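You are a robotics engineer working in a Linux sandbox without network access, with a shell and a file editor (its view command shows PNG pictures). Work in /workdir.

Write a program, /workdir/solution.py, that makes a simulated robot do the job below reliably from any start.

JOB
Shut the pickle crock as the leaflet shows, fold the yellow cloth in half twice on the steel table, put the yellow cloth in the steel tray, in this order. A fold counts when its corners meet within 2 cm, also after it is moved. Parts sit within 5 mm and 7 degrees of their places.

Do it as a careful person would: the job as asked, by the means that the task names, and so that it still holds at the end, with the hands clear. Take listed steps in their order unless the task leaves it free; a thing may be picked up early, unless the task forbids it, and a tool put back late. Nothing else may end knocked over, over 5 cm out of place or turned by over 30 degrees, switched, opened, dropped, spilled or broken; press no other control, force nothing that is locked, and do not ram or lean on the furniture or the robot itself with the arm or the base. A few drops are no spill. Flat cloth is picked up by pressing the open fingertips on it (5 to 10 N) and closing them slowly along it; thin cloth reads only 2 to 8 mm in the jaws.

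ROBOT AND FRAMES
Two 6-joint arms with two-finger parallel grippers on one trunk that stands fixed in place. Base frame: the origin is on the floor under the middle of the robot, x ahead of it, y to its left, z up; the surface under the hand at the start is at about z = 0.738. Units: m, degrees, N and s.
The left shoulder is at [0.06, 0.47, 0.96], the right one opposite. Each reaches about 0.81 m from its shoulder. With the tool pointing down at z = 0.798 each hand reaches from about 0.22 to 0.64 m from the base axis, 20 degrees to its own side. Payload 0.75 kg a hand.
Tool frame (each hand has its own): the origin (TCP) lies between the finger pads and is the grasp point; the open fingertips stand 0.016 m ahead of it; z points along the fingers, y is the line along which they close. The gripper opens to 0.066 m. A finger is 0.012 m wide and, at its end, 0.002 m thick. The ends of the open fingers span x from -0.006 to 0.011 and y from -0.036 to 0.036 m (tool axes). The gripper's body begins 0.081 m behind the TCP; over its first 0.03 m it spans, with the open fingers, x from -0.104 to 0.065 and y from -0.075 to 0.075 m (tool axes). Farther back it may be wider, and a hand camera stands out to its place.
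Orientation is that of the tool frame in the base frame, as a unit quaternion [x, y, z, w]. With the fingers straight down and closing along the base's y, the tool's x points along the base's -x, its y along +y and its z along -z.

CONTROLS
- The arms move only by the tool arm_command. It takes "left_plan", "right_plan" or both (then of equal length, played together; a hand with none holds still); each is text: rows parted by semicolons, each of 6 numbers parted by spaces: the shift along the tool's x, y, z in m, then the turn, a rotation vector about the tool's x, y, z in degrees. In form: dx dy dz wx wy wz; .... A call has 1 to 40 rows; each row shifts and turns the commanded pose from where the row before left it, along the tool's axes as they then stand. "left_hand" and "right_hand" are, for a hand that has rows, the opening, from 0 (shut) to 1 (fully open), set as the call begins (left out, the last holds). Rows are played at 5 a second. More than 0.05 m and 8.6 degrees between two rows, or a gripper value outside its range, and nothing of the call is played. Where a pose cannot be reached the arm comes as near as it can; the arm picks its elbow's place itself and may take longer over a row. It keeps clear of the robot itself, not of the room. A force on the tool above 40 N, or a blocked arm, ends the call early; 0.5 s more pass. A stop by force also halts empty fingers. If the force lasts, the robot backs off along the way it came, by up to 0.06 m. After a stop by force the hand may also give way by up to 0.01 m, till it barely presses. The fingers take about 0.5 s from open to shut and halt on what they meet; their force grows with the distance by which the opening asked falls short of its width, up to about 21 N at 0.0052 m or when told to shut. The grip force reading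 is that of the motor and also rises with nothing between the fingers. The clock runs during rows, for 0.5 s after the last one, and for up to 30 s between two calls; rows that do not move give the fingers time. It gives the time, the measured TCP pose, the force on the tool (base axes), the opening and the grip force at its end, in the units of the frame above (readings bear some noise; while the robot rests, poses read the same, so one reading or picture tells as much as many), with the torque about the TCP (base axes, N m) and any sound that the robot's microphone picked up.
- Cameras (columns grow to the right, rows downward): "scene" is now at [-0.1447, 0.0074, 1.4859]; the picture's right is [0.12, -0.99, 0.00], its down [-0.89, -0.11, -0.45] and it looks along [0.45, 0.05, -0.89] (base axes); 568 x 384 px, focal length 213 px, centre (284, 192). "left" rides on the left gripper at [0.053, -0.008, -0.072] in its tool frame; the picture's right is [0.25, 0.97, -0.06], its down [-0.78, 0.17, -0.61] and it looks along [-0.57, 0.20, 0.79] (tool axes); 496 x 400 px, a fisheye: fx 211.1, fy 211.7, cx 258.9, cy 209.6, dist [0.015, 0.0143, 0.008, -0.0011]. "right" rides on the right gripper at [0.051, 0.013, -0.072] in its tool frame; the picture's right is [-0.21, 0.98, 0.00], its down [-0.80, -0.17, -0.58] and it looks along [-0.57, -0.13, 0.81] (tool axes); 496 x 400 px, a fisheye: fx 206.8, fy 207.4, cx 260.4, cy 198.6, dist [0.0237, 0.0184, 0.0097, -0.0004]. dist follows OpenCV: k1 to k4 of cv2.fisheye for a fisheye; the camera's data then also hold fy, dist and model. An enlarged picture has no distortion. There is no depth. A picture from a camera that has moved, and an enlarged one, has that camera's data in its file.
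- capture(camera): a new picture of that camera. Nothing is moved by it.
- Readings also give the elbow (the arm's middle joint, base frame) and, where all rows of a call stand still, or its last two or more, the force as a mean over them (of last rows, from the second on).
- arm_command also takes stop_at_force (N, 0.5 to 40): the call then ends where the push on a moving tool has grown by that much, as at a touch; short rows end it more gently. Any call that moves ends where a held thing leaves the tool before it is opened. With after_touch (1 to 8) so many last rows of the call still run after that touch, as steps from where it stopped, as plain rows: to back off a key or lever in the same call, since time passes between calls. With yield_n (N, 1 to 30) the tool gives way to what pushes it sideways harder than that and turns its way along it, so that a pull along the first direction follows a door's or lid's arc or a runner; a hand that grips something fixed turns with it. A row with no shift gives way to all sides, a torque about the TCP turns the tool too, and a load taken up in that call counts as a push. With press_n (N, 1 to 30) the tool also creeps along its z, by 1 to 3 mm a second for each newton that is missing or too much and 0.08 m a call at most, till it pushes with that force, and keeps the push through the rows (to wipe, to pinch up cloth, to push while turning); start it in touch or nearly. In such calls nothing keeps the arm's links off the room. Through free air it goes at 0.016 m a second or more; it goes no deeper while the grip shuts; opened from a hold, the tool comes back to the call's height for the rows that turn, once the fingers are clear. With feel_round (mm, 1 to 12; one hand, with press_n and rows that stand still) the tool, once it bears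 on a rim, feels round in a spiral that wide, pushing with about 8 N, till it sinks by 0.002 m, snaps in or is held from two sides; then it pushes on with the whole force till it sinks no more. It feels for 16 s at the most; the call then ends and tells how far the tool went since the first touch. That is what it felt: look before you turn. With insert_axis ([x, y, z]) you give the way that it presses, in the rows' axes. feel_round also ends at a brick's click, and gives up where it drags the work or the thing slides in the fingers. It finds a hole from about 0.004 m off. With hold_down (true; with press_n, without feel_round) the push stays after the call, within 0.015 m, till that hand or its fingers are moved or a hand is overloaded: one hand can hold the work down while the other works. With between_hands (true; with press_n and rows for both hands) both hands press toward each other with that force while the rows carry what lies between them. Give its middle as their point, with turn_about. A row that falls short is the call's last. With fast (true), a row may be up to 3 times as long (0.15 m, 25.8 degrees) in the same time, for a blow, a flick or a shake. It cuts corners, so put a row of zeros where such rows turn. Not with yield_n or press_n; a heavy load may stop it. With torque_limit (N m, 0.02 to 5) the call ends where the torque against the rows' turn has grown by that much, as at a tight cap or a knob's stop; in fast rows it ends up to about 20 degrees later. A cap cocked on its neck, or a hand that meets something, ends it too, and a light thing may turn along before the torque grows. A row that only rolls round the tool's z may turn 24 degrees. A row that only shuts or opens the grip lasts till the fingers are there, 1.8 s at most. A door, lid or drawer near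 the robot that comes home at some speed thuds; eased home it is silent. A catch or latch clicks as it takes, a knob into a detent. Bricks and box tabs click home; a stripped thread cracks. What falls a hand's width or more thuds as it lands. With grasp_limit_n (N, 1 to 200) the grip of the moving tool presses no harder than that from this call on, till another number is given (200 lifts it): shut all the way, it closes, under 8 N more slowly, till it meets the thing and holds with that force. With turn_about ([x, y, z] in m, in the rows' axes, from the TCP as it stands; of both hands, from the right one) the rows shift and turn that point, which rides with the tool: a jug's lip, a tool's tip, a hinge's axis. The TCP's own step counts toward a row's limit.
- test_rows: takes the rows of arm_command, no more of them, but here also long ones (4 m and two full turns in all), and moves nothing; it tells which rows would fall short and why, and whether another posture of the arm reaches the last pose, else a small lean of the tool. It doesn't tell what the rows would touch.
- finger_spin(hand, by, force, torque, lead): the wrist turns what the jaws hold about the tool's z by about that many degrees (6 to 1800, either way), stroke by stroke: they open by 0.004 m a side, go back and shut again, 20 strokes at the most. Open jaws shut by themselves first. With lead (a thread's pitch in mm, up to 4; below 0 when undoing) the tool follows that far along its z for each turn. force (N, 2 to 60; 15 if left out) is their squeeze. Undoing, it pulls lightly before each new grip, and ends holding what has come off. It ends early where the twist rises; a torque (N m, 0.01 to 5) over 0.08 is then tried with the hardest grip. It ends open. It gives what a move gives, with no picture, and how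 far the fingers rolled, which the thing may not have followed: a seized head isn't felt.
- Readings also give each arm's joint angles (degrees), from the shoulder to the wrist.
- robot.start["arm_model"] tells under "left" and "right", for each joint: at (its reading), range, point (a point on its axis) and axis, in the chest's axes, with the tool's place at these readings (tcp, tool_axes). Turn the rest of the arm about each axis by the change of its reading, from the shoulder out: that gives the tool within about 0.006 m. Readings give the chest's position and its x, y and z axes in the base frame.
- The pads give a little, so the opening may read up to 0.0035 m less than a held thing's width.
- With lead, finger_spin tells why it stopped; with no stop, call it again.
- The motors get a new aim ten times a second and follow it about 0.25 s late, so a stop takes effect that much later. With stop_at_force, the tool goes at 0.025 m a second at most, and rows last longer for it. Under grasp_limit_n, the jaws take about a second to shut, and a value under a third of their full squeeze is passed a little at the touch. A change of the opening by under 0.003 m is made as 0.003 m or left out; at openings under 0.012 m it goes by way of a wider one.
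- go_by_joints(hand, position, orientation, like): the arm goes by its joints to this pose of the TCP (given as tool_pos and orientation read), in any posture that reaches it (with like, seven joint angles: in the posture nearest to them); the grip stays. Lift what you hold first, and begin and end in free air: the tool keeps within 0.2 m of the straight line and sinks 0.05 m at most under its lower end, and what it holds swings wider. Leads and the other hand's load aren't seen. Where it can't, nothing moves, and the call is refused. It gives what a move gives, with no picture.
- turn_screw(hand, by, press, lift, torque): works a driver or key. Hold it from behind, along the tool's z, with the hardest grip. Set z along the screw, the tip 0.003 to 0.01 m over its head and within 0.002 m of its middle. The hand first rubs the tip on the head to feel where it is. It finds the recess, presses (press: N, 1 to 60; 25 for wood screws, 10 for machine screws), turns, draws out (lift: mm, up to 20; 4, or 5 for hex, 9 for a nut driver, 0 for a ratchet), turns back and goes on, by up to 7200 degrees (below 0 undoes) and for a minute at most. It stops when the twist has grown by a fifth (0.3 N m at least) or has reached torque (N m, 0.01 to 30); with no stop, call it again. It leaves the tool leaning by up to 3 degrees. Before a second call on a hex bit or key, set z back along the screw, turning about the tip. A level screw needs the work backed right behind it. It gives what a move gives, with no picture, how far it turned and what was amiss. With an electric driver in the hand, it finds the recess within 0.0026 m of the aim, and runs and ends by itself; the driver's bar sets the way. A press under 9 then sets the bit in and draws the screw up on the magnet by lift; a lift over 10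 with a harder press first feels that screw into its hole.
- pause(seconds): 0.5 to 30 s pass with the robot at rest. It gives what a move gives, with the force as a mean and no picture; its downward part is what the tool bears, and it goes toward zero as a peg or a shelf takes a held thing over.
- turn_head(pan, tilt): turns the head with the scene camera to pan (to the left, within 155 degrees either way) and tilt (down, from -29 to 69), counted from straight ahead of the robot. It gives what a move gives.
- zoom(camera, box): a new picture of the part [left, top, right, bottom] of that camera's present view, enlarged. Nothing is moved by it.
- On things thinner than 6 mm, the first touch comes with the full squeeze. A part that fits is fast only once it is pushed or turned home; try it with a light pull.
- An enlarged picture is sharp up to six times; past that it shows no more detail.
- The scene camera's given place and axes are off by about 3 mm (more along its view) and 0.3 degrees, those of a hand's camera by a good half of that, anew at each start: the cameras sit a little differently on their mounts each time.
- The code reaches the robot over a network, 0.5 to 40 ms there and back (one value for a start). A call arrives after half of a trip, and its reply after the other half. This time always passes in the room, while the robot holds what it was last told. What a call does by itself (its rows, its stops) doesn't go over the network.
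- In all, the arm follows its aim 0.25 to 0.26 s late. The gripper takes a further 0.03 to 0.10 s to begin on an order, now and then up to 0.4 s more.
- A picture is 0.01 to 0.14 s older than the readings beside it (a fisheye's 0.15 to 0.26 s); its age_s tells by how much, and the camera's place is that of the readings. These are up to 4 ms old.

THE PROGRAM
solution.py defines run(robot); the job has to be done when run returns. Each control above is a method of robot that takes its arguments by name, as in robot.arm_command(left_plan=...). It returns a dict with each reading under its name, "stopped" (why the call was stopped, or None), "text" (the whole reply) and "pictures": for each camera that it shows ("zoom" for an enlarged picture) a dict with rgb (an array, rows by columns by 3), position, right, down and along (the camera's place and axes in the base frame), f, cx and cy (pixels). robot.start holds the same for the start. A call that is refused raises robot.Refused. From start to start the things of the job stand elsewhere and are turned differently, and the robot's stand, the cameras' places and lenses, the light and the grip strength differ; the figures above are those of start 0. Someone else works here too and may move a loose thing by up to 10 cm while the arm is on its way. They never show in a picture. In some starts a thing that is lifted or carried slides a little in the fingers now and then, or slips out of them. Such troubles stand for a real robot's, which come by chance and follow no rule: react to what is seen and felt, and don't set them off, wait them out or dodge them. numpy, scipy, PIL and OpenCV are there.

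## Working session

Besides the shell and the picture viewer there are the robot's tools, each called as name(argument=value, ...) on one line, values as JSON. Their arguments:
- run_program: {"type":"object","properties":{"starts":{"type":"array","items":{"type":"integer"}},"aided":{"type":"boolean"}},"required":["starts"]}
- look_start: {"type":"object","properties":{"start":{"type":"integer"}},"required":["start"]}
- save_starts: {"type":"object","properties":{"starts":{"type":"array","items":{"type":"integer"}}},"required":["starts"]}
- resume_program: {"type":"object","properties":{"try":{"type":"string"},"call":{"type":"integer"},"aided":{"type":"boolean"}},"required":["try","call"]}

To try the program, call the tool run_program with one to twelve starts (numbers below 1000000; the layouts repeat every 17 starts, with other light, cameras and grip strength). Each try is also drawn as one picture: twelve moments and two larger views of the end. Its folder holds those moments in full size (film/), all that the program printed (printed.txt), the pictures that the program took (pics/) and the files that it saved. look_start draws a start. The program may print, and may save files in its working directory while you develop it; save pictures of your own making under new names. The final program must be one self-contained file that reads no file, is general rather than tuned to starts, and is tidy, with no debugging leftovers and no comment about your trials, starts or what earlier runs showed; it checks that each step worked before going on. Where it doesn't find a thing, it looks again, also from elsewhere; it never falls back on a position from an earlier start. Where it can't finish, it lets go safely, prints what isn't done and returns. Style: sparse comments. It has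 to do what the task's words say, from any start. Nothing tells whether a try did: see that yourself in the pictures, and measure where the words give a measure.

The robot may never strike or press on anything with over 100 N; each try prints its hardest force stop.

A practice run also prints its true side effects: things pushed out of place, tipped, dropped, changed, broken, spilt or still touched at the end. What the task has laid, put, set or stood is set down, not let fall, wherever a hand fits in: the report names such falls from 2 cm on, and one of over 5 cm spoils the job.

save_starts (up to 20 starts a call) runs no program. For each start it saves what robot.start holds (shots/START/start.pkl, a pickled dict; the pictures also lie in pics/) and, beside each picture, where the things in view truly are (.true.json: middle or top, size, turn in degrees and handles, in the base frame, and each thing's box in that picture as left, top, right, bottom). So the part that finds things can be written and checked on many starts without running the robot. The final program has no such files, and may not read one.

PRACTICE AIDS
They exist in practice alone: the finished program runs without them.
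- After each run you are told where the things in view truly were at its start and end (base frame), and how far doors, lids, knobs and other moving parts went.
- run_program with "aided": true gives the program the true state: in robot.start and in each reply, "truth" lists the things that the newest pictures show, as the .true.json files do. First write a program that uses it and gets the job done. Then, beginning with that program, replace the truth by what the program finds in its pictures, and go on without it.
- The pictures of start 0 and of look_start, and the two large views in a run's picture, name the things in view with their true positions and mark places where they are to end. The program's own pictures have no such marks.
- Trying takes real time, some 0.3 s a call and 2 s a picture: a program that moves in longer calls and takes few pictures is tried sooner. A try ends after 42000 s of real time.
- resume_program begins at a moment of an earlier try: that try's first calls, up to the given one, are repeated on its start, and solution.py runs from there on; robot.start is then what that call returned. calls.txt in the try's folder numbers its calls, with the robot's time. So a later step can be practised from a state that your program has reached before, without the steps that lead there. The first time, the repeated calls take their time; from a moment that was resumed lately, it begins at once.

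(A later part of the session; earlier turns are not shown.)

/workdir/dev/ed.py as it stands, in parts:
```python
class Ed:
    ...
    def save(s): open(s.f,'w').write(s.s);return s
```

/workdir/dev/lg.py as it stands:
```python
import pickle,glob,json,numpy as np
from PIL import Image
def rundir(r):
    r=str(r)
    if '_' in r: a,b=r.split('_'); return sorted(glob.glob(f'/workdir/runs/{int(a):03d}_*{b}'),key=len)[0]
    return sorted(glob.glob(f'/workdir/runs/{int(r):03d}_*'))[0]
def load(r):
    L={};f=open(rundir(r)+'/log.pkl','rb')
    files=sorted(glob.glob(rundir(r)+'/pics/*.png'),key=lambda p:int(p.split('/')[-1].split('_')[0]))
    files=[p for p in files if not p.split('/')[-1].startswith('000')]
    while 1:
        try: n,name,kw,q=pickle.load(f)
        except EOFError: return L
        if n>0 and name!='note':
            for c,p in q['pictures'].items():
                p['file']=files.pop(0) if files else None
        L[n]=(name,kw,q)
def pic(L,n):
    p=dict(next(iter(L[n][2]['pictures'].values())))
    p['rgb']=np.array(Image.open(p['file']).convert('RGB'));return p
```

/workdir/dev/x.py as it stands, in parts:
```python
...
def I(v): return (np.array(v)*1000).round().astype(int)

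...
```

run_program(starts=[1,2,12,0,3,4,8,10,13,14,15,16], aided=true)

```text
start 1: the program ran to its end; ended at 424 s after 274 calls; force stops 0; side effects: none; picture: runs/054_start1/film.png
truly, at the start (base frame, m): wooden disc middle [0.422, 0.33, 0.776], turned -90.0 degrees; stone ring middle [0.445, 0.195, 0.764], turned -114.0 degrees; stone ring middle [0.554, 0.188, 0.764], turned -104.0 degrees; crock lid middle [0.342, 0.228, 0.776], turned -90.0 degrees; yellow cloth middle [0.468, -0.052, 0.749], its own corners [[0.306, 0.135, 0.748], [0.509, -0.113, 0.749], [0.602, -0.261, 0.748], [0.603, 0.138, 0.749]], 84% lying open; steel table top [0.6, -0.061, 0.747], turned -90.0 degrees; cloth tray top [0.442, -0.417, 0.751], turned -91.0 degrees; crock work board middle [0.446, 0.274, 0.751], turned -90.0 degrees; pickle crock middle [0.549, 0.316, 0.805], turned -90.0 degrees; steel tray middle [0.442, -0.417, 0.758], turned -91.0 degrees
truly, at the end (base frame, m): wooden disc middle [0.422, 0.33, 0.776], turned -90.0 degrees; stone ring middle [0.445, 0.195, 0.764], turned -114.0 degrees; stone ring middle [0.554, 0.188, 0.764], turned -104.0 degrees; crock lid middle [0.342, 0.228, 0.776], turned -90.0 degrees; yellow cloth middle [0.438, -0.416, 0.757], its own corners [[0.532, -0.349, 0.759], [0.52, -0.374, 0.756], [0.503, -0.334, 0.754], [0.543, -0.344, 0.756]], 26% lying open; steel table top [0.6, -0.061, 0.747], turned -90.0 degrees; cloth tray top [0.442, -0.417, 0.751], turned -91.0 degrees; steel tray middle [0.442, -0.417, 0.758], turned -91.0 degrees; pickle crock middle [0.549, 0.316, 0.805], turned -90.0 degrees; crock work board middle [0.446, 0.274, 0.751], turned -90.0 degrees
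Trying again: the lower layer is not in the fingers

start 2: the program ran to its end; ended at 472 s after 310 calls; force stops 0; side effects: none; picture: runs/054_start2/film.png
truly, at the start (base frame, m): wooden disc middle [0.351, 0.365, 0.764], turned -114.0 degrees; stone ring middle [0.422, 0.167, 0.752], turned -15.0 degrees; stone ring middle [0.685, 0.168, 0.744], turned 126.0 degrees; crock lid middle [0.323, 0.223, 0.764], turned -92.0 degrees; yellow cloth middle [0.417, -0.063, 0.739], its own corners [[0.287, 0.134, 0.737], [0.271, -0.264, 0.74], [0.393, -0.135, 0.738], [0.582, 0.124, 0.737]], 87% lying open; steel table top [0.57, -0.075, 0.736], turned -92.0 degrees; cloth tray top [0.421, -0.4, 0.74], turned -85.0 degrees; pickle crock middle [0.533, 0.304, 0.793], turned -92.0 degrees; crock work board middle [0.429, 0.266, 0.74], turned -92.0 degrees
truly, at the end (base frame, m): wooden disc middle [0.351, 0.365, 0.764], turned -114.0 degrees; stone ring middle [0.422, 0.167, 0.752], turned -15.0 degrees; stone ring middle [0.685, 0.168, 0.744], turned 126.0 degrees; crock lid middle [0.323, 0.223, 0.764], turned -92.0 degrees; yellow cloth middle [0.398, -0.405, 0.746], its own corners [[0.484, -0.332, 0.743], [0.482, -0.324, 0.741], [0.479, -0.327, 0.751], [0.486, -0.33, 0.741]], 25% lying open; steel table top [0.57, -0.075, 0.736], turned -92.0 degrees; cloth tray top [0.421, -0.4, 0.74], turned -85.0 degrees; steel tray middle [0.421, -0.4, 0.747], turned -85.0 degrees; pickle crock middle [0.533, 0.304, 0.793], turned -92.0 degrees; crock work board middle [0.429, 0.266, 0.74], turned -92.0 degrees
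truly, parts that move: light switch rocker turns from -7 (shut) to 7 (open) degrees: 7 at the start, 7 to 7 on the way, 7 at the end
Trying again: the lower layer is not in the fingers

start 12: the program ran to its end; ended at 293 s after 204 calls; force stops 0; side effects: none; picture: runs/054_start12/film.png
truly, at the start (base frame, m): wooden disc middle [0.475, 0.447, 0.778], turned -96.0 degrees; stone ring middle [0.501, 0.3, 0.766], turned -44.0 degrees; stone ring middle [0.732, 0.301, 0.758], turned 173.0 degrees; crock lid middle [0.385, 0.355, 0.778], turned -96.0 degrees; yellow cloth middle [0.446, 0.055, 0.75], its own corners [[0.313, 0.261, 0.75], [0.285, -0.135, 0.754], [0.582, -0.153, 0.75], [0.607, 0.244, 0.751]], 100% lying open; steel table top [0.61, 0.04, 0.75], turned -96.0 degrees; cloth tray top [0.449, -0.284, 0.754], turned -106.0 degrees; crock work board middle [0.493, 0.39, 0.754], turned -96.0 degrees; steel tray middle [0.449, -0.284, 0.761], turned -106.0 degrees; pickle crock middle [0.6, 0.421, 0.807], turned -96.0 degrees
truly, at the end (base frame, m): wooden disc middle [0.475, 0.447, 0.778], turned -96.0 degrees; stone ring middle [0.501, 0.3, 0.766], turned -44.0 degrees; stone ring middle [0.732, 0.301, 0.758], turned 173.0 degrees; crock lid middle [0.385, 0.355, 0.778], turned -96.0 degrees; yellow cloth middle [0.433, -0.281, 0.76], its own corners [[0.537, -0.235, 0.756], [0.54, -0.231, 0.764], [0.534, -0.226, 0.765], [0.539, -0.234, 0.754]], 25% lying open; steel table top [0.61, 0.04, 0.75], turned -96.0 degrees; cloth tray top [0.449, -0.284, 0.754], turned -106.0 degrees; crock work board middle [0.493, 0.39, 0.754], turned -96.0 degrees; pickle crock middle [0.6, 0.421, 0.807], turned -96.0 degrees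; steel tray middle [0.449, -0.284, 0.761], turned -106.0 degrees

start 0: the program ran to its end; ended at 299 s after 205 calls; force stops 0; side effects: none; picture: runs/054_start0/film.png
truly, at the start (base frame, m): wooden disc middle [0.398, 0.345, 0.767], turned -89.0 degrees; stone ring middle [0.528, 0.217, 0.755], turned -78.0 degrees; stone ring middle [0.599, 0.233, 0.752], turned -84.0 degrees; crock lid middle [0.32, 0.242, 0.767], turned -89.0 degrees; yellow cloth middle [0.428, -0.04, 0.739], its own corners [[0.29, 0.163, 0.739], [0.27, -0.233, 0.743], [0.568, -0.244, 0.739], [0.584, 0.153, 0.739]], 100% lying open; steel table top [0.585, -0.041, 0.738], turned -89.0 degrees; cloth tray top [0.464, -0.397, 0.742], turned -103.0 degrees; crock work board middle [0.423, 0.291, 0.742], turned -89.0 degrees; pickle crock middle [0.525, 0.335, 0.796], turned -89.0 degrees
truly, at the end (base frame, m): wooden disc middle [0.398, 0.345, 0.767], turned -89.0 degrees; stone ring middle [0.528, 0.217, 0.755], turned -78.0 degrees; stone ring middle [0.599, 0.233, 0.752], turned -84.0 degrees; crock lid middle [0.32, 0.242, 0.767], turned -89.0 degrees; yellow cloth middle [0.438, -0.391, 0.749], its own corners [[0.552, -0.341, 0.745], [0.537, -0.337, 0.754], [0.524, -0.345, 0.75], [0.552, -0.344, 0.743]], 25% lying open; steel table top [0.585, -0.041, 0.738], turned -89.0 degrees; cloth tray top [0.464, -0.397, 0.742], turned -103.0 degrees; steel tray middle [0.464, -0.397, 0.749], turned -103.0 degrees; pickle crock middle [0.525, 0.335, 0.796], turned -89.0 degrees; crock work board middle [0.423, 0.291, 0.742], turned -89.0 degrees

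start 3: the program ran to its end; ended at 283 s after 196 calls; force stops 0; side effects: none; picture: runs/054_start3/film.png
truly, at the start (base frame, m): wooden disc middle [0.399, 0.475, 0.763], turned 176.0 degrees; stone ring middle [0.506, 0.306, 0.751], turned -91.0 degrees; stone ring middle [0.57, 0.29, 0.751], turned -165.0 degrees; crock lid middle [0.355, 0.323, 0.763], turned -85.0 degrees; yellow cloth middle [0.515, 0.042, 0.735], its own corners [[0.351, 0.224, 0.735], [0.387, -0.171, 0.739], [0.683, -0.141, 0.735], [0.644, 0.254, 0.736]], 100% lying open; steel table top [0.637, 0.058, 0.735], turned -85.0 degrees; cloth tray top [0.548, -0.275, 0.739], turned -81.0 degrees; crock work board middle [0.454, 0.379, 0.739], turned -85.0 degrees; pickle crock middle [0.553, 0.429, 0.792], turned -85.0 degrees; steel tray middle [0.548, -0.275, 0.746], turned -81.0 degrees
truly, at the end (base frame, m): wooden disc middle [0.399, 0.475, 0.763], turned 176.0 degrees; stone ring middle [0.506, 0.306, 0.751], turned -91.0 degrees; stone ring middle [0.57, 0.29, 0.751], turned -165.0 degrees; crock lid middle [0.355, 0.323, 0.763], turned -85.0 degrees; yellow cloth middle [0.544, -0.276, 0.744], its own corners [[0.648, -0.215, 0.741], [0.643, -0.206, 0.752], [0.6, -0.198, 0.748], [0.64, -0.223, 0.739]], 25% lying open; steel table top [0.637, 0.058, 0.735], turned -85.0 degrees; cloth tray top [0.548, -0.275, 0.739], turned -81.0 degrees; pickle crock middle [0.553, 0.429, 0.792], turned -85.0 degrees; crock work board middle [0.454, 0.379, 0.739], turned -85.0 degrees

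start 4: the program ran to its end; ended at 332 s after 214 calls; force stops 0; side effects: none; picture: runs/054_start4/film.png
truly, at the start (base frame, m): wooden disc middle [0.449, 0.383, 0.765], turned -85.0 degrees; stone ring middle [0.465, 0.249, 0.753], turned 122.0 degrees; stone ring middle [0.652, 0.248, 0.751], turned 105.0 degrees; crock lid middle [0.379, 0.274, 0.765], turned -85.0 degrees; yellow cloth middle [0.555, -0.011, 0.737], its own corners [[0.394, 0.175, 0.737], [0.422, -0.221, 0.741], [0.719, -0.196, 0.737], [0.687, 0.2, 0.737]], 100% lying open; steel table top [0.664, 0.012, 0.736], turned -85.0 degrees; cloth tray top [0.581, -0.352, 0.74], turned -100.0 degrees; crock work board middle [0.478, 0.33, 0.74], turned -85.0 degrees; pickle crock middle [0.576, 0.382, 0.794], turned -85.0 degrees
truly, at the end (base frame, m): wooden disc middle [0.449, 0.383, 0.765], turned -85.0 degrees; stone ring middle [0.465, 0.249, 0.753], turned 122.0 degrees; stone ring middle [0.652, 0.248, 0.751], turned 105.0 degrees; crock lid middle [0.379, 0.274, 0.765], turned -85.0 degrees; yellow cloth middle [0.566, -0.34, 0.747], its own corners [[0.662, -0.276, 0.743], [0.66, -0.272, 0.752], [0.638, -0.288, 0.753], [0.663, -0.274, 0.741]], 23% lying open; steel table top [0.664, 0.012, 0.736], turned -85.0 degrees; cloth tray top [0.581, -0.352, 0.74], turned -100.0 degrees; pickle crock middle [0.576, 0.382, 0.794], turned -85.0 degrees; crock work board middle [0.478, 0.33, 0.74], turned -85.0 degrees; steel tray middle [0.581, -0.352, 0.747], turned -100.0 degrees

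start 8: the program ran to its end; ended at 269 s after 183 calls; force stops 0; side effects: none; picture: runs/054_start8/film.png
truly, at the start (base frame, m): wooden disc middle [0.459, 0.389, 0.765], turned -90.0 degrees; stone ring middle [0.471, 0.257, 0.752], turned 86.0 degrees; stone ring middle [0.642, 0.259, 0.752], turned 176.0 degrees; crock lid middle [0.379, 0.287, 0.764], turned -90.0 degrees; yellow cloth middle [0.495, -0.011, 0.737], its own corners [[0.352, 0.189, 0.737], [0.342, -0.207, 0.74], [0.64, -0.211, 0.737], [0.647, 0.186, 0.737]], 100% lying open; steel table top [0.638, -0.001, 0.736], turned -90.0 degrees; cloth tray top [0.502, -0.33, 0.74], turned -88.0 degrees; steel tray middle [0.502, -0.33, 0.747], turned -88.0 degrees; crock work board middle [0.483, 0.334, 0.74], turned -90.0 degrees; pickle crock middle [0.586, 0.376, 0.793], turned -90.0 degrees
truly, at the end (base frame, m): wooden disc middle [0.459, 0.389, 0.765], turned -90.0 degrees; stone ring middle [0.471, 0.257, 0.752], turned 86.0 degrees; stone ring middle [0.642, 0.259, 0.752], turned 176.0 degrees; crock lid middle [0.379, 0.287, 0.764], turned -90.0 degrees; yellow cloth middle [0.486, -0.333, 0.747], its own corners [[0.571, -0.256, 0.742], [0.556, -0.251, 0.744], [0.55, -0.248, 0.748], [0.565, -0.244, 0.741]], 24% lying open; steel table top [0.638, -0.001, 0.736], turned -90.0 degrees; cloth tray top [0.502, -0.33, 0.74], turned -88.0 degrees; crock work board middle [0.483, 0.334, 0.74], turned -90.0 degrees; pickle crock middle [0.586, 0.376, 0.793], turned -90.0 degrees; steel tray middle [0.502, -0.33, 0.747], turned -88.0 degrees

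start 10: the program ran to its end; ended at 308 s after 203 calls; force stops 0; side effects: none; picture: runs/054_start10/film.png
truly, at the start (base frame, m): wooden disc middle [0.352, 0.491, 0.768], turned -148.0 degrees; stone ring middle [0.457, 0.341, 0.756], turned -83.0 degrees; stone ring middle [0.591, 0.335, 0.755], turned -127.0 degrees; crock lid middle [0.313, 0.35, 0.768], turned -83.0 degrees; yellow cloth middle [0.447, 0.067, 0.74], its own corners [[0.281, 0.248, 0.74], [0.319, -0.146, 0.744], [0.615, -0.114, 0.74], [0.574, 0.281, 0.741]], 100% lying open; steel table top [0.603, 0.094, 0.74], turned -83.0 degrees; cloth tray top [0.457, -0.294, 0.743], turned -89.0 degrees; pickle crock middle [0.508, 0.462, 0.797], turned -83.0 degrees; crock work board middle [0.411, 0.408, 0.743], turned -83.0 degrees; steel tray middle [0.457, -0.294, 0.75], turned -89.0 degrees
truly, at the end (base frame, m): wooden disc middle [0.352, 0.491, 0.768], turned -148.0 degrees; stone ring middle [0.457, 0.341, 0.756], turned -83.0 degrees; stone ring middle [0.591, 0.335, 0.755], turned -127.0 degrees; crock lid middle [0.313, 0.35, 0.768], turned -83.0 degrees; yellow cloth middle [0.435, -0.293, 0.75], its own corners [[0.527, -0.214, 0.746], [0.515, -0.214, 0.755], [0.515, -0.227, 0.757], [0.528, -0.213, 0.744]], 25% lying open; steel table top [0.603, 0.094, 0.74], turned -83.0 degrees; cloth tray top [0.457, -0.294, 0.743], turned -89.0 degrees; pickle crock middle [0.508, 0.462, 0.797], turned -83.0 degrees; crock work board middle [0.411, 0.408, 0.743], turned -83.0 degrees; steel tray middle [0.457, -0.294, 0.75], turned -89.0 degrees

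start 13: the program ran to its end; ended at 280 s after 196 calls; force stops 0; side effects: none; picture: runs/054_start13/film.png
truly, at the start (base frame, m): wooden disc middle [0.327, 0.364, 0.776], turned 174.0 degrees; stone ring middle [0.47, 0.175, 0.764], turned 171.0 degrees; stone ring middle [0.6, 0.15, 0.756], turned -88.0 degrees; crock lid middle [0.292, 0.224, 0.776], turned -88.0 degrees; yellow cloth middle [0.404, -0.069, 0.748], its own corners [[0.25, 0.122, 0.748], [0.263, -0.275, 0.752], [0.561, -0.261, 0.748], [0.544, 0.136, 0.748]], 100% lying open; steel table top [0.562, -0.053, 0.747], turned -88.0 degrees; cloth tray top [0.453, -0.405, 0.751], turned -96.0 degrees; crock work board middle [0.394, 0.275, 0.751], turned -88.0 degrees; pickle crock middle [0.495, 0.321, 0.805], turned -88.0 degrees
truly, at the end (base frame, m): wooden disc middle [0.327, 0.364, 0.776], turned 174.0 degrees; stone ring middle [0.47, 0.175, 0.764], turned 171.0 degrees; stone ring middle [0.6, 0.15, 0.756], turned -88.0 degrees; crock lid middle [0.292, 0.224, 0.776], turned -88.0 degrees; yellow cloth middle [0.456, -0.413, 0.757], its own corners [[0.558, -0.355, 0.754], [0.55, -0.364, 0.756], [0.548, -0.369, 0.758], [0.562, -0.356, 0.752]], 25% lying open; steel table top [0.562, -0.053, 0.747], turned -88.0 degrees; cloth tray top [0.453, -0.405, 0.751], turned -96.0 degrees; steel tray middle [0.453, -0.405, 0.758], turned -96.0 degrees; pickle crock middle [0.495, 0.321, 0.805], turned -88.0 degrees; crock work board middle [0.394, 0.275, 0.751], turned -88.0 degrees

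start 14: the program ran to its end; ended at 392 s after 258 calls; force stops 0; side effects: none; picture: runs/054_start14/film.png
truly, at the start (base frame, m): wooden disc middle [0.376, 0.424, 0.762], turned -57.0 degrees; stone ring middle [0.636, 0.227, 0.742], turned 176.0 degrees; stone ring middle [0.467, 0.24, 0.75], turned 176.0 degrees; crock lid middle [0.315, 0.282, 0.762], turned -93.0 degrees; yellow cloth middle [0.383, -0.01, 0.734], its own corners [[0.251, 0.197, 0.734], [0.22, -0.198, 0.738], [0.517, -0.218, 0.734], [0.545, 0.178, 0.735]], 100% lying open; steel table top [0.558, -0.02, 0.734], turned -93.0 degrees; cloth tray top [0.372, -0.345, 0.737], turned -84.0 degrees; pickle crock middle [0.527, 0.359, 0.791], turned -93.0 degrees; crock work board middle [0.422, 0.323, 0.737], turned -93.0 degrees; steel tray middle [0.372, -0.345, 0.744], turned -84.0 degrees; pickle crock leaflet middle [0.743, -0.065, 0.866], turned -84.0 degrees
truly, at the end (base frame, m): wooden disc middle [0.376, 0.424, 0.762], turned -57.0 degrees; stone ring middle [0.636, 0.227, 0.742], turned 176.0 degrees; stone ring middle [0.467, 0.24, 0.75], turned 176.0 degrees; crock lid middle [0.315, 0.282, 0.762], turned -93.0 degrees; yellow cloth middle [0.372, -0.351, 0.743], its own corners [[0.457, -0.274, 0.74], [0.452, -0.274, 0.742], [0.451, -0.278, 0.745], [0.457, -0.268, 0.738]], 23% lying open; steel table top [0.558, -0.02, 0.734], turned -93.0 degrees; cloth tray top [0.372, -0.345, 0.737], turned -84.0 degrees; steel tray middle [0.372, -0.345, 0.744], turned -84.0 degrees; pickle crock middle [0.527, 0.359, 0.791], turned -93.0 degrees; crock work board middle [0.422, 0.323, 0.737], turned -93.0 degrees
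Trying again: the lower layer is not in the fingers

start 15: the program ran to its end; ended at 290 s after 196 calls; force stops 0; side effects: none; picture: runs/054_start15/film.png
truly, at the start (base frame, m): wooden disc middle [0.378, 0.405, 0.765], turned -88.0 degrees; stone ring middle [0.437, 0.264, 0.753], turned -109.0 degrees; stone ring middle [0.518, 0.269, 0.753], turned -73.0 degrees; crock lid middle [0.302, 0.3, 0.765], turned -88.0 degrees; yellow cloth middle [0.397, 0.006, 0.737], its own corners [[0.24, 0.195, 0.737], [0.259, -0.201, 0.741], [0.556, -0.184, 0.737], [0.535, 0.213, 0.738]], 100% lying open; steel table top [0.572, 0.021, 0.736], turned -88.0 degrees; cloth tray top [0.423, -0.313, 0.74], turned -85.0 degrees; pickle crock middle [0.506, 0.396, 0.794], turned -88.0 degrees; crock work board middle [0.404, 0.35, 0.74], turned -88.0 degrees; steel tray middle [0.423, -0.313, 0.747], turned -85.0 degrees
truly, at the end (base frame, m): wooden disc middle [0.378, 0.405, 0.765], turned -88.0 degrees; stone ring middle [0.437, 0.264, 0.753], turned -109.0 degrees; stone ring middle [0.518, 0.269, 0.753], turned -73.0 degrees; crock lid middle [0.302, 0.3, 0.765], turned -88.0 degrees; yellow cloth middle [0.42, -0.323, 0.747], its own corners [[0.506, -0.238, 0.743], [0.489, -0.238, 0.75], [0.491, -0.25, 0.752], [0.506, -0.237, 0.741]], 23% lying open; steel table top [0.572, 0.021, 0.736], turned -88.0 degrees; cloth tray top [0.423, -0.313, 0.74], turned -85.0 degrees; pickle crock middle [0.506, 0.396, 0.794], turned -88.0 degrees; crock work board middle [0.404, 0.35, 0.74], turned -88.0 degrees; steel tray middle [0.423, -0.313, 0.747], turned -85.0 degrees

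start 16: the program ran to its end; ended at 569 s after 403 calls; force stops 0; side effects: none; picture: runs/054_start16/film.png
truly, at the start (base frame, m): wooden disc middle [0.464, 0.429, 0.771], turned -78.0 degrees; stone ring middle [0.56, 0.26, 0.759], turned -91.0 degrees; stone ring middle [0.733, 0.344, 0.751], turned -164.0 degrees; crock lid middle [0.418, 0.288, 0.771], turned -91.0 degrees; yellow cloth middle [0.513, -0.01, 0.743], its own corners [[0.376, 0.194, 0.743], [0.355, -0.202, 0.747], [0.653, -0.215, 0.743], [0.67, 0.183, 0.744]], 100% lying open; steel table top [0.671, -0.006, 0.743], turned -91.0 degrees; cloth tray top [0.503, -0.324, 0.747], turned -89.0 degrees; crock work board middle [0.523, 0.333, 0.747], turned -91.0 degrees; pickle crock middle [0.627, 0.373, 0.8], turned -91.0 degrees; steel tray middle [0.503, -0.324, 0.754], turned -89.0 degrees
truly, at the end (base frame, m): wooden disc middle [0.464, 0.429, 0.771], turned -78.0 degrees; stone ring middle [0.56, 0.26, 0.759], turned -91.0 degrees; stone ring middle [0.733, 0.344, 0.751], turned -164.0 degrees; crock lid middle [0.418, 0.288, 0.771], turned -91.0 degrees; yellow cloth middle [0.47, -0.369, 0.756], its own corners [[0.567, -0.298, 0.749], [0.553, -0.294, 0.76], [0.541, -0.3, 0.758], [0.566, -0.298, 0.747]], 23% lying open; steel table top [0.671, -0.006, 0.743], turned -91.0 degrees; cloth tray top [0.454, -0.325, 0.747], turned -87.0 degrees; steel tray middle [0.454, -0.325, 0.754], turned -87.0 degrees; crock work board middle [0.523, 0.333, 0.747], turned -91.0 degrees; pickle crock middle [0.627, 0.373, 0.8], turned -91.0 degrees
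Trying again: the cloth does not lie in the tray
```

```bash
cd /workdir/dev; ./d2 54 1 2 12 0 3 4 8 10 13 14 15 16
```

```text
== 1
52 pinch [2. 2.] [3 4]
87 pinch [2. 2.] [5 11]
97 state [331 133 1] [13 8 3] [-5 -375 20] [16 -383 15] 1
111 state [664 41 2] [8 -13 3] [-368 18 20] [-376 -4 15] 1
111 end -10 -1
131 pinch [1.6 4. ] [21 19]
133 lifted sp 106 [-35 27 -38] [-7 -2 2] [1.6 3.9]
134 SETBACK the lower layer is not in the fingers
141 state [644 55 1] [10 -14 3] [-378 13 16] [-368 -23 13] 1
141 end -32 -23
156 state [657 58 1] [9 -14 2] [-377 5 16] [-366 -33 13] 1
156 end -18 -5
177 pinch [2.3 4.6] [21 20]
179 lifted sp 105 [-6 30 1] [-6 -1 18] [2.3 4.6]
185 over 3 T [-48 -27 18] [13 -14 3] [-55 0 24] [-56 -28 36] [195 0 -61 8]
187 over 3 T [-43 -28 19] [12 -15 3] [-49 1 22] [-51 -30 37]
192 swept 2 T [-3 -26 52] [13 -13 3] [-40 9 7] [-6 -30 7]
209 ironed 4 T [-18 -10 58] [14 -13 2] [-35 9 8] [-9 -31 6] 2
227 ironed 4 T [-19 -9 58] [13 -13 2] [-34 12 5] [-11 -30 6] 2
231 state [495 57 2] [14 -12 2] [-35 10 5] [-9 -31 6] 2
231 FOLD2 [14 -12] [-35 10] [-9 -31] [2 6 5 2] 0.28 max 54 54
236 out 390 0.98
263 pinch [6.8] [8]
264 grasp [494 54 1] [13 -13 2] [-38 16 3] [-11 -29 5]
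274 out -17 0.97
274 TRAY [11 5] [-29 15] [-12 -25] [12 9 7 9] 0.26 max 43 44
274 TRAY at [-4 1 6] moved 0
== 2
55 pinch [2.2 1.5] [17 23]
92 pinch [1.9 1.9] [6 10]
102 state [338 136 3] [0 5 1] [-16 -392 3] [-21 -393 11] 1
116 state [595 52 9] [2 2 2] [-344 9 3] [-344 14 11] 1
116 end -15 -18
142 pinch [2.2 1.9] [19 12]
144 lifted sp 108 [-36 1 -36] [-8 16 7] [2.2 1.9]
145 SETBACK the lower layer is not in the fingers
152 state [596 51 8] [3 3 3] [-360 16 7] [-356 9 22] 1
152 end -27 -37
168 state [596 51 10] [2 5 3] [-337 11 7] [-334 2 22] 1
168 end -4 -18
204 pinch [2.6 2.2] [21 17]
206 lifted sp 106 [-8 20 19] [-5 26 37] [2.6 2.2]
212 over 1 T [-53 -14 19] [3 5 1] [-63 4 37] [-61 11 55] [188 -4 -61 1]
214 over 1 T [-52 -15 19] [4 5 1] [-62 4 37] [-60 10 55]
219 swept 0 T [-21 -16 52] [3 2 1] [-14 12 13] [-1 17 1]
237 ironed 4 T [-23 10 61] [3 0 1] [-6 17 9] [1 20 1] 2
255 ironed 4 T [-15 2 61] [3 0 1] [-7 19 9] [-3 21 1] 2
259 state [508 78 2] [3 0 1] [-8 18 9] [-4 21 1] 2
259 FOLD2 [3 0] [-8 18] [-4 21] [2 1 9 1] 0.27 max 22 23
264 out 389 0.68
299 pinch [7.8] [5]
300 grasp [503 58 2] [3 0 1] [-10 11 10] [-6 14 1]
310 out -4 0.75
310 TRAY [2 2] [-5 5] [-2 8] [7 5 15 5] 0.25 max 8 13
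310 TRAY at [-23 -5 6] moved 0
== 12
52 pinch [2. 2.] [12 10]
62 state [323 253 1] [7 5 0] [10 -394 0] [5 -395 7] 1
76 state [680 87 1] [3 -4 0] [-394 12 0] [-395 18 7] 1
76 end -11 -12
102 pinch [3.8 3.5] [24 19]
104 lifted sp 104 [-7 18 -2] [-7 20 0] [3.8 3.5]
110 over 2 T [-51 -21 17] [4 -2 0] [-58 -4 13] [-59 -2 15] [181 5 -61 -6]
112 over 2 T [-51 -21 17] [4 -2 0] [-58 -4 13] [-59 -2 15]
117 swept 1 T [-20 -18 53] [4 -2 0] [-15 3 14] [-5 8 15]
136 ironed 4 T [-18 -2 62] [2 -1 0] [-2 8 9] [4 8 9] 2
154 ironed 3 T [-10 -5 62] [1 0 0] [-2 8 10] [3 9 10] 2
158 state [498 89 2] [1 0 0] [-2 8 10] [3 9 10] 2
158 FOLD2 [1 0] [-2 8] [3 9] [2 10 10 0] 0.26 max 9 14
163 out 278 0.57
194 pinch [8.1] [5]
195 grasp [487 74 2] [3 -1 0] [-9 9 11] [0 8 10]
204 out -9 0.66
204 TRAY [2 1] [-3 9] [3 4] [6 14 15 4] 0.25 max 9 14
204 TRAY at [-16 3 6] moved 0
== 0
59 pinch [2.2 2.2] [5 12]
69 state [325 155 2] [10 4 1] [1 -394 1] [-3 -396 8] 1
84 state [653 55 2] [4 -8 1] [-392 5 1] [-394 10 8] 1
84 end -10 -10
106 pinch [3.5 10.3] [18 22]
108 lifted sp 110 [-3 10 9] [-5 17 7] [3.5 10.3]
114 over 6 T [-62 -14 18] [4 -8 1] [-66 -5 26] [-68 2 24] [194 2 -61 7]
116 over 7 T [-62 -14 18] [4 -8 1] [-66 -4 26] [-67 2 23]
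121 swept 6 T [-29 -9 53] [4 -7 1] [-34 -1 11] [-29 6 23]
137 ironed 4 T [-29 -3 63] [3 -6 1] [-32 0 7] [-20 6 12] 2
155 ironed 4 T [-20 -6 62] [3 -5 1] [-33 0 6] [-20 6 12] 2
159 state [513 90 3] [3 -5 1] [-33 -2 6] [-20 5 12] 2
159 FOLD2 [3 -5] [-33 -2] [-20 5] [3 12 6 1] 0.28 max 36 36
164 out 384 0.68
194 pinch [3.] [9]
195 grasp [520 69 3] [2 -7 1] [-36 -8 6] [-21 5 12]
205 out -14 0.69
205 TRAY [0 -3] [-28 -4] [-15 4] [7 16 12 5] 0.25 max 28 29
205 TRAY at [-26 6 7] moved 0
== 3
45 pinch [2.1 1.8] [9 6]
55 state [380 249 2] [-2 -13 0] [-18 -392 0] [-20 -392 6] 1
72 state [719 120 2] [-13 2 0] [-393 27 0] [-393 30 6] 1
72 end -7 -15
96 pinch [2.1 4.2] [27 10]
98 lifted sp 100 [-3 8 -1] [-2 11 2] [2.1 4.2]
104 over 3 T [-61 -13 20] [-3 -7 0] [-64 -6 19] [-64 -3 22] [200 2 -63 13]
106 over 3 T [-62 -8 20] [-3 -7 0] [-65 1 19] [-65 3 22]
111 swept 3 T [-24 -5 56] [-3 -7 0] [-52 7 10] [-15 -1 21]
129 ironed 4 T [-31 5 70] [-5 -8 0] [-52 8 10] [-6 4 12] 2
148 ironed -2 T [-20 -2 69] [-5 -8 0] [-52 4 10] [-3 5 11] 2
152 state [510 124 2] [-5 -8 0] [-52 6 10] [-3 5 11] 2
152 FOLD2 [-5 -8] [-52 6] [-3 5] [2 11 10 0] 0.27 max 52 53
157 out 330 0.74
185 pinch [6.6] [5]
186 grasp [518 88 1] [-8 -8 0] [-47 26 9] [-2 9 11]
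196 out -16 0.73
196 TRAY [-8 -8] [-48 17] [-5 9] [6 17 13 4] 0.25 max 51 51
196 TRAY at [-4 -1 5] moved 0
== 4
55 pinch [1.9 1.9] [9 3]
65 state [393 194 2] [3 3 1] [0 -394 1] [-4 -393 6] 1
80 state [740 129 2] [4 -4 1] [-390 9 1] [-389 13 6] 1
80 end -8 1
109 pinch [2.2 4.2] [24 13]
111 lifted sp 105 [-7 16 -4] [-6 14 10] [2.2 4.2]
117 over 6 T [-52 -20 20] [0 0 1] [-59 -4 16] [-60 -7 29] [200 0 -61 13]
119 over 6 T [-41 -21 20] [1 -1 1] [-47 -6 15] [-48 -8 28]
124 swept 5 T [-3 -20 56] [0 0 1] [-45 -5 6] [-13 4 19]
143 ironed 4 T [-31 -3 67] [-1 -1 1] [-36 -2 9] [-4 9 12] 2
158 ironed 4 T [-16 -1 66] [0 -1 1] [-26 -1 12] [-1 9 11] 1
162 state [507 147 3] [0 -1 1] [-26 -3 12] [-2 9 11] 2
162 FOLD2 [0 -1] [-26 -3] [-2 9] [3 11 12 1] 0.27 max 27 28
167 out 375 0.67
203 pinch [8.2] [7]
204 grasp [507 123 3] [0 -1 1] [-26 -11 13] [-3 9 10]
214 out -15 0.66
214 TRAY [1 2] [-24 -12] [-2 4] [7 16 17 5] 0.23 max 29 31
214 TRAY at [-15 12 7] moved 0
== 8
49 pinch [2. 1.8] [8 10]
59 state [371 197 3] [-12 -4 1] [-16 -403 1] [-20 -395 7] 1
73 state [666 97 3] [-3 11 2] [-357 35 1] [-349 38 7] 1
73 end -16 -8
89 pinch [2.5 6.2] [25 17]
91 lifted sp 107 [-6 16 -2] [-5 9 17] [2.5 6.2]
97 over 3 T [-61 -2 18] [-3 8 1] [-67 14 16] [-68 7 34] [198 -1 -61 11]
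99 over 3 T [-55 -1 18] [-2 8 1] [-61 15 16] [-62 8 34]
104 swept 2 T [-21 2 55] [-3 8 1] [-27 17 8] [-14 16 3]
120 ironed -2 T [-30 0 69] [-2 7 1] [-22 17 7] [-14 15 3] 2
137 ironed -5 T [-14 -1 65] [-3 6 1] [-21 14 8] [-14 13 2] 2
141 state [508 120 3] [-2 6 1] [-20 16 8] [-13 14 2] 2
141 FOLD2 [-2 6] [-20 16] [-13 14] [3 2 8 1] 0.25 max 26 26
146 out 372 0.98
172 pinch [2.9] [13]
173 grasp [514 89 3] [-2 7 1] [-20 19 8] [-14 15 3]
183 out 0 0.98
183 TRAY [-6 12] [-21 8] [-15 5] [6 8 12 5] 0.24 max 22 23
183 TRAY at [-16 -3 7] moved 0
== 10
54 pinch [2.3 2.1] [13 9]
64 state [363 271 3] [1 1 1] [-13 -398 1] [-19 -397 8] 1
82 state [693 84 3] [1 -1 1] [-396 5 1] [-396 11 8] 1
82 end -17 -13
107 pinch [4.7 4.3] [21 20]
109 lifted sp 105 [-4 11 -1] [-4 18 2] [4.7 4.4]
115 over 3 T [-59 -12 20] [1 -1 1] [-63 -3 20] [-64 4 23] [198 0 -61 11]
117 over 3 T [-60 -11 21] [1 -1 1] [-63 -1 20] [-65 6 23]
122 swept 3 T [-33 -8 55] [2 -1 1] [-31 -1 23] [-24 7 22]
140 ironed 4 T [-27 1 63] [1 -2 1] [-19 2 16] [-14 10 14] 2
158 ironed 0 T [-21 -2 59] [1 -1 1] [-17 1 13] [-14 8 11] 2
162 state [528 95 3] [1 -1 1] [-17 1 13] [-14 8 11] 2
162 FOLD2 [1 -1] [-17 1] [-14 8] [3 11 13 1] 0.27 max 18 22
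167 out 279 0.72
193 pinch [6.2] [9]
194 grasp [525 72 3] [1 -2 1] [-21 -7 14] [-14 5 12]
203 out -4 0.71
203 TRAY [1 1] [-12 -13] [-12 0] [7 16 18 5] 0.25 max 19 23
203 TRAY at [-22 1 7] moved 0
== 13
47 pinch [2. 2.] [13 16]
57 state [331 118 3] [5 7 1] [11 -391 1] [7 -386 7] 1
72 state [640 55 3] [6 -4 1] [-388 -6 1] [-382 -2 7] 1
72 end -17 -6
100 pinch [2.4 2.8] [25 23]
102 lifted sp 102 [-2 7 7] [-1 4 16] [2.4 2.9]
108 over 2 T [-54 -16 19] [6 -2 1] [-56 -11 27] [-57 -14 36] [199 0 -61 11]
110 over 2 T [-52 -19 19] [5 -3 1] [-55 -13 27] [-55 -16 36]
115 swept 1 T [-20 -14 52] [5 -3 1] [-20 -10 7] [-14 -7 5]
132 ironed 4 T [-24 -13 68] [4 -3 1] [-15 -4 5] [-10 -6 5] 2
149 ironed 3 T [-14 -17 67] [4 -1 1] [-14 -3 5] [-8 -6 4] 2
153 state [501 60 3] [4 -1 1] [-14 -4 5] [-8 -6 4] 2
153 FOLD2 [4 -1] [-14 -4] [-8 -6] [3 4 5 1] 0.26 max 18 19
158 out 363 0.96
185 pinch [6.4] [5]
186 grasp [512 52 3] [3 -2 1] [-18 -5 5] [-9 -6 5]
196 out -9 0.97
196 TRAY [4 -1] [-10 -14] [-8 -9] [7 9 11 5] 0.25 max 19 20
196 TRAY at [3 -8 6] moved 0
== 14
55 pinch [2. 2.] [10 13]
65 state [322 192 3] [3 1 1] [4 -395 1] [2 -395 5] 1
79 state [620 77 3] [0 -3 1] [-372 -19 1] [-372 -17 5] 1
79 end -19 1
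107 pinch [2.2 5. ] [18 19]
109 lifted sp 103 [-35 -3 -39] [-8 9 13] [2.2 5. ]
110 SETBACK the lower layer is not in the fingers
117 state [620 77 3] [0 -2 1] [-382 -29 5] [-377 -28 16] 1
117 end -29 -20
130 state [620 74 3] [1 -2 1] [-360 -8 5] [-354 -6 16] 1
130 end -6 -10
155 pinch [3.2 4. ] [24 14]
157 lifted sp 106 [-9 6 16] [-6 11 26] [3.2 4.3]
163 over 0 T [-56 -24 20] [0 -3 1] [-66 -18 36] [-65 -13 47] [203 -3 -62 16]
165 over 0 T [-46 -23 20] [0 -3 1] [-57 -18 36] [-55 -13 47]
170 swept -1 T [-12 -23 56] [2 -3 1] [-16 -12 12] [-5 -1 6]
189 ironed 0 T [-26 -6 65] [0 -2 1] [-9 -5 9] [-6 3 3] 2
207 ironed -2 T [-18 -7 64] [0 -2 1] [-8 -3 8] [-6 3 3] 2
211 state [508 76 3] [0 -2 1] [-8 -3 8] [-6 3 3] 2
211 FOLD2 [0 -2] [-8 -3] [-6 3] [3 3 8 1] 0.26 max 9 11
216 out 324 0.95
248 pinch [5.3] [7]
249 grasp [497 63 3] [0 -2 1] [-9 -2 7] [-6 3 3]
258 out -6 0.95
258 TRAY [0 6] [-6 -4] [-5 0] [7 9 12 5] 0.23 max 12 14
258 TRAY at [0 -6 6] moved 0
== 15
58 pinch [2. 2.] [10 11]
68 state [330 200 2] [6 2 1] [-1 -396 1] [-6 -395 7] 1
83 state [632 52 3] [0 -2 1] [-377 5 1] [-376 9 7] 1
83 end -14 -2
101 pinch [6.6 10.1] [22 21]
103 lifted sp 106 [-5 13 -5] [-6 21 1] [6.6 10.1]
109 over 3 T [-56 -16 16] [1 -3 1] [-62 -5 11] [-63 4 16] [202 0 -62 15]
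111 over 2 T [-49 -14 17] [1 -2 1] [-55 -4 11] [-55 5 16]
116 swept 2 T [-15 -8 50] [1 -2 1] [-27 -7 22] [-18 7 18]
134 ironed 3 T [-25 -12 64] [1 -3 1] [-15 -7 15] [-14 6 13] 2
150 ironed 2 T [-13 -16 63] [1 -3 1] [-12 -7 13] [-12 4 9] 2
154 state [509 79 3] [1 -3 1] [-12 -7 13] [-12 4 9] 2
154 FOLD2 [1 -3] [-12 -7] [-12 4] [3 9 13 1] 0.26 max 15 18
159 out 285 0.96
186 pinch [4.2] [9]
187 grasp [513 66 3] [0 -2 1] [-19 -9 12] [-19 4 10]
196 out 3 0.96
196 TRAY [0 1] [-15 -12] [-17 0] [7 14 16 5] 0.23 max 20 23
196 TRAY at [-3 -10 7] moved 0
== 16
50 pinch [2. 1.9] [5 8]
60 state [395 188 1] [13 4 0] [1 -394 0] [-5 -397 7] 1
75 state [743 142 2] [4 -11 0] [-391 6 0] [-394 13 7] 1
75 end -9 -11
102 pinch [4.2 9.3] [21 14]
104 lifted sp 111 [-1 15 -3] [-2 19 -2] [4.2 9.3]
110 over 2 T [-61 -11 18] [5 -11 0] [-62 5 16] [-63 8 17] [195 0 -61 7]
112 over 2 T [-62 -8 18] [4 -11 0] [-63 7 16] [-64 11 17]
117 swept 2 T [-33 -1 55] [4 -11 1] [-34 10 19] [-26 11 23]
134 ironed -1 T [-29 5 63] [4 -10 1] [-24 9 11] [-16 12 14] 1
152 ironed -2 T [-23 6 63] [3 -11 1] [-25 9 10] [-15 11 12] 1
156 state [533 123 2] [3 -11 1] [-25 10 10] [-15 12 12] 2
156 FOLD2 [3 -11] [-25 10] [-15 12] [2 12 10 1] 0.27 max 35 36
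161 out 362 0.97
189 pinch [6.6] [6]
190 grasp [536 83 2] [2 -12 0] [-30 8 10] [-14 14 14]
200 out 11 0.96
230 pinch [5.2] [12]
231 grasp [569 -265 6] [2 2 5] [-24 -5 15] [-15 6 18]
240 out 8 0.96
268 pinch [9.2] [13]
269 grasp [594 -301 12] [2 1 10] [-26 -3 20] [-14 6 22]
273 SETBACK the cloth does not lie in the tray
278 out 28 0.81
307 pinch [9.2] [9]
308 grasp [594 -299 10] [0 0 8] [-28 -4 18] [-14 4 20]
317 out 29 0.59
357 pinch [9.5] [11]
358 grasp [584 -299 11] [0 0 9] [-29 -5 18] [-14 4 21]
367 out 30 0.79
398 pinch [9.3] [11]
399 grasp [571 -301 11] [-1 0 9] [-29 -5 18] [-15 4 21]
403 put_in_tray:1264 < persist:39 < main:1330 < run:1307 Setback('the cloth does not lie in the tray')
```

```bash
cd /workdir/dev; cat show.py last.py rec.py; ls ../runs/054_start3/pics | tail -30
```

```text
import sys
from lg import *; from mont import mont
# show.py cols scale run:n,n,n run:n..  (n may be a-b)
F=[]
for a in sys.argv[3:]:
    r,ns=a.split(':');L=load(r)
    for n in ns.split(','):
        lo,hi=(n.split('-')*2)[:2]
        F+=[next(iter(L[k][2]['pictures'].values()))['file'] for k in range(int(lo),int(hi)+1) if k in L and L[k][2]['pictures']]
mont(F,'/workdir/v/a.png',int(sys.argv[1]),float(sys.argv[2]))
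import sys
from lg import *; from mont import mont
# last.py cols height run starts(comma) indices(comma, negative from the end)
F=[]
for s in sys.argv[4].split(','):
    P=sorted(glob.glob(rundir(sys.argv[3]+'_start'+s)+'/pics/*.png'),key=lambda p:int(p.split('/')[-1].split('_')[0]))
    F+=[P[int(i)] for i in sys.argv[5].split(',')]
H=int(sys.argv[2]);c=int(sys.argv[1]);I=[Image.open(f).convert('RGB') for f in F];I=[i.resize((i.width*H//i.height,H),Image.LANCZOS) for i in I]
rows=[I[k:k+c] for k in range(0,len(I),c)];W=Image.new('RGB',(max(sum(i.width+2 for i in r) for r in rows),(H+2)*len(rows)))
for y,r in enumerate(rows):
    x=0
    for i in r: W.paste(i,(x,y*(H+2)));x+=i.width+2
W.save('/workdir/v/a.png')

np.set_printoptions(precision=1,suppress=True,linewidth=220)
class _Rec:
    def __init__(s, robot):
        s._r = robot; s.start = robot.start; s.Refused = robot.Refused; s.n = 0; s.T = {}; _G['r'] = s
        s.f = open('log.pkl', 'wb'); s._dump('start', {}, robot.start)
    def _dump(s, name, kw, r):
        import pickle
        q = dict(r); q['pictures'] = {c: {k: v for k, v in p.items() if k != 'rgb'} for c, p in r.get('pictures', {}).items()}
        pickle.dump((s.n, name, kw, q), s.f); s.f.flush(); s.last = r
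        for t in r.get('truth') or []: s.T[t['name']] = t
    def __getattr__(s, name):
        def call(**kw):
            r = getattr(s._r, name)(**kw)
            s.n += 1; s._dump(name, kw, r)
            if r.get('stopped') or 'out of reach' in r.get('text', ''): dbg('STOP', r.get('stopped') or [l for l in r['text'].split('\n') if 'reach' in l])
            return r
        return call
_G = {}
_DBG = open('dbg.txt', 'w')
def dbg(*a):
    print(_G['r'].n, *a, file=_DBG, flush=True)
157_zoom.json
157_zoom.png
175_zoom.json
175_zoom.png
178_zoom.json
178_zoom.png
179_zoom.json
179_zoom.png
180_zoom.json
180_zoom.png
182_zoom.json
182_zoom.png
183_zoom.json
183_zoom.png
184_zoom.json
184_zoom.png
185_zoom.json
185_zoom.png
217_zoom.json
217_zoom.png
218_zoom.json
218_zoom.png
225_zoom.json
225_zoom.png
226_zoom.json
226_zoom.png
227_zoom.json
227_zoom.png
228_zoom.json
228_zoom.png
```

```bash
cd /workdir/dev; cat lg.py; cat > crop.py <<'E'
import sys
from lg import *
# crop.py cols half_m px run:n,n ...   (crop of the picture of call n round the true corner C2)
cols,half,px=int(sys.argv[1]),float(sys.argv[2]),int(sys.argv[3]);I=[]
for a in sys.argv[4:]:
    r,ns=a.split(':');L=load(r)
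    for n in map(int,ns.split(',')):
        rep=L[n][2];p=next(iter(rep['pictures'].values()))
        C=np.array([t for t in rep['truth'] if t['name']=='yellow cloth'][0]['own_corners'])
        d=C[[1,2]].mean(0)-[0,half*.5,0]-p['position'];z=d@p['along']
        u,v=p['cx']+p['f']*(d@p['right'])/z,p['cy']+p['f']*(d@p['down'])/z;h=p['f']*half/z
        I.append(Image.open(p['file']).convert('RGB').crop((int(u-h),int(v-h),int(u+h),int(v+h))).resize((px,px),Image.BICUBIC))
W=Image.new('RGB',(cols*(px+2),-(-len(I)//cols)*(px+2)))
for k,i in enumerate(I): W.paste(i,(k%cols*(px+2),k//cols*(px+2)))
W.save('/workdir/v/a.png')
E
python crop.py 4 0.1 330 054_start3:98,106,111,152 054_start0:108,116,121,159 054_start4:111,119,124,162 054_start13:102,110,115,153
```

```text
import pickle,glob,json,numpy as np
from PIL import Image
def rundir(r):
    r=str(r)
    if '_' in r: a,b=r.split('_'); return sorted(glob.glob(f'/workdir/runs/{int(a):03d}_*{b}'),key=len)[0]
    return sorted(glob.glob(f'/workdir/runs/{int(r):03d}_*'))[0]
def load(r):
    L={};f=open(rundir(r)+'/log.pkl','rb')
    files=sorted(glob.glob(rundir(r)+'/pics/*.png'),key=lambda p:int(p.split('/')[-1].split('_')[0]))
    files=[p for p in files if not p.split('/')[-1].startswith('000')]
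    while 1:
        try: n,name,kw,q=pickle.load(f)
        except EOFError: return L
        if n>0 and name!='note':
            for c,p in q['pictures'].items():
                p['file']=files.pop(0) if files else None
        L[n]=(name,kw,q)
def pic(L,n):
    p=dict(next(iter(L[n][2]['pictures'].values())))
    p['rgb']=np.array(Image.open(p['file']).convert('RGB'));return p
```

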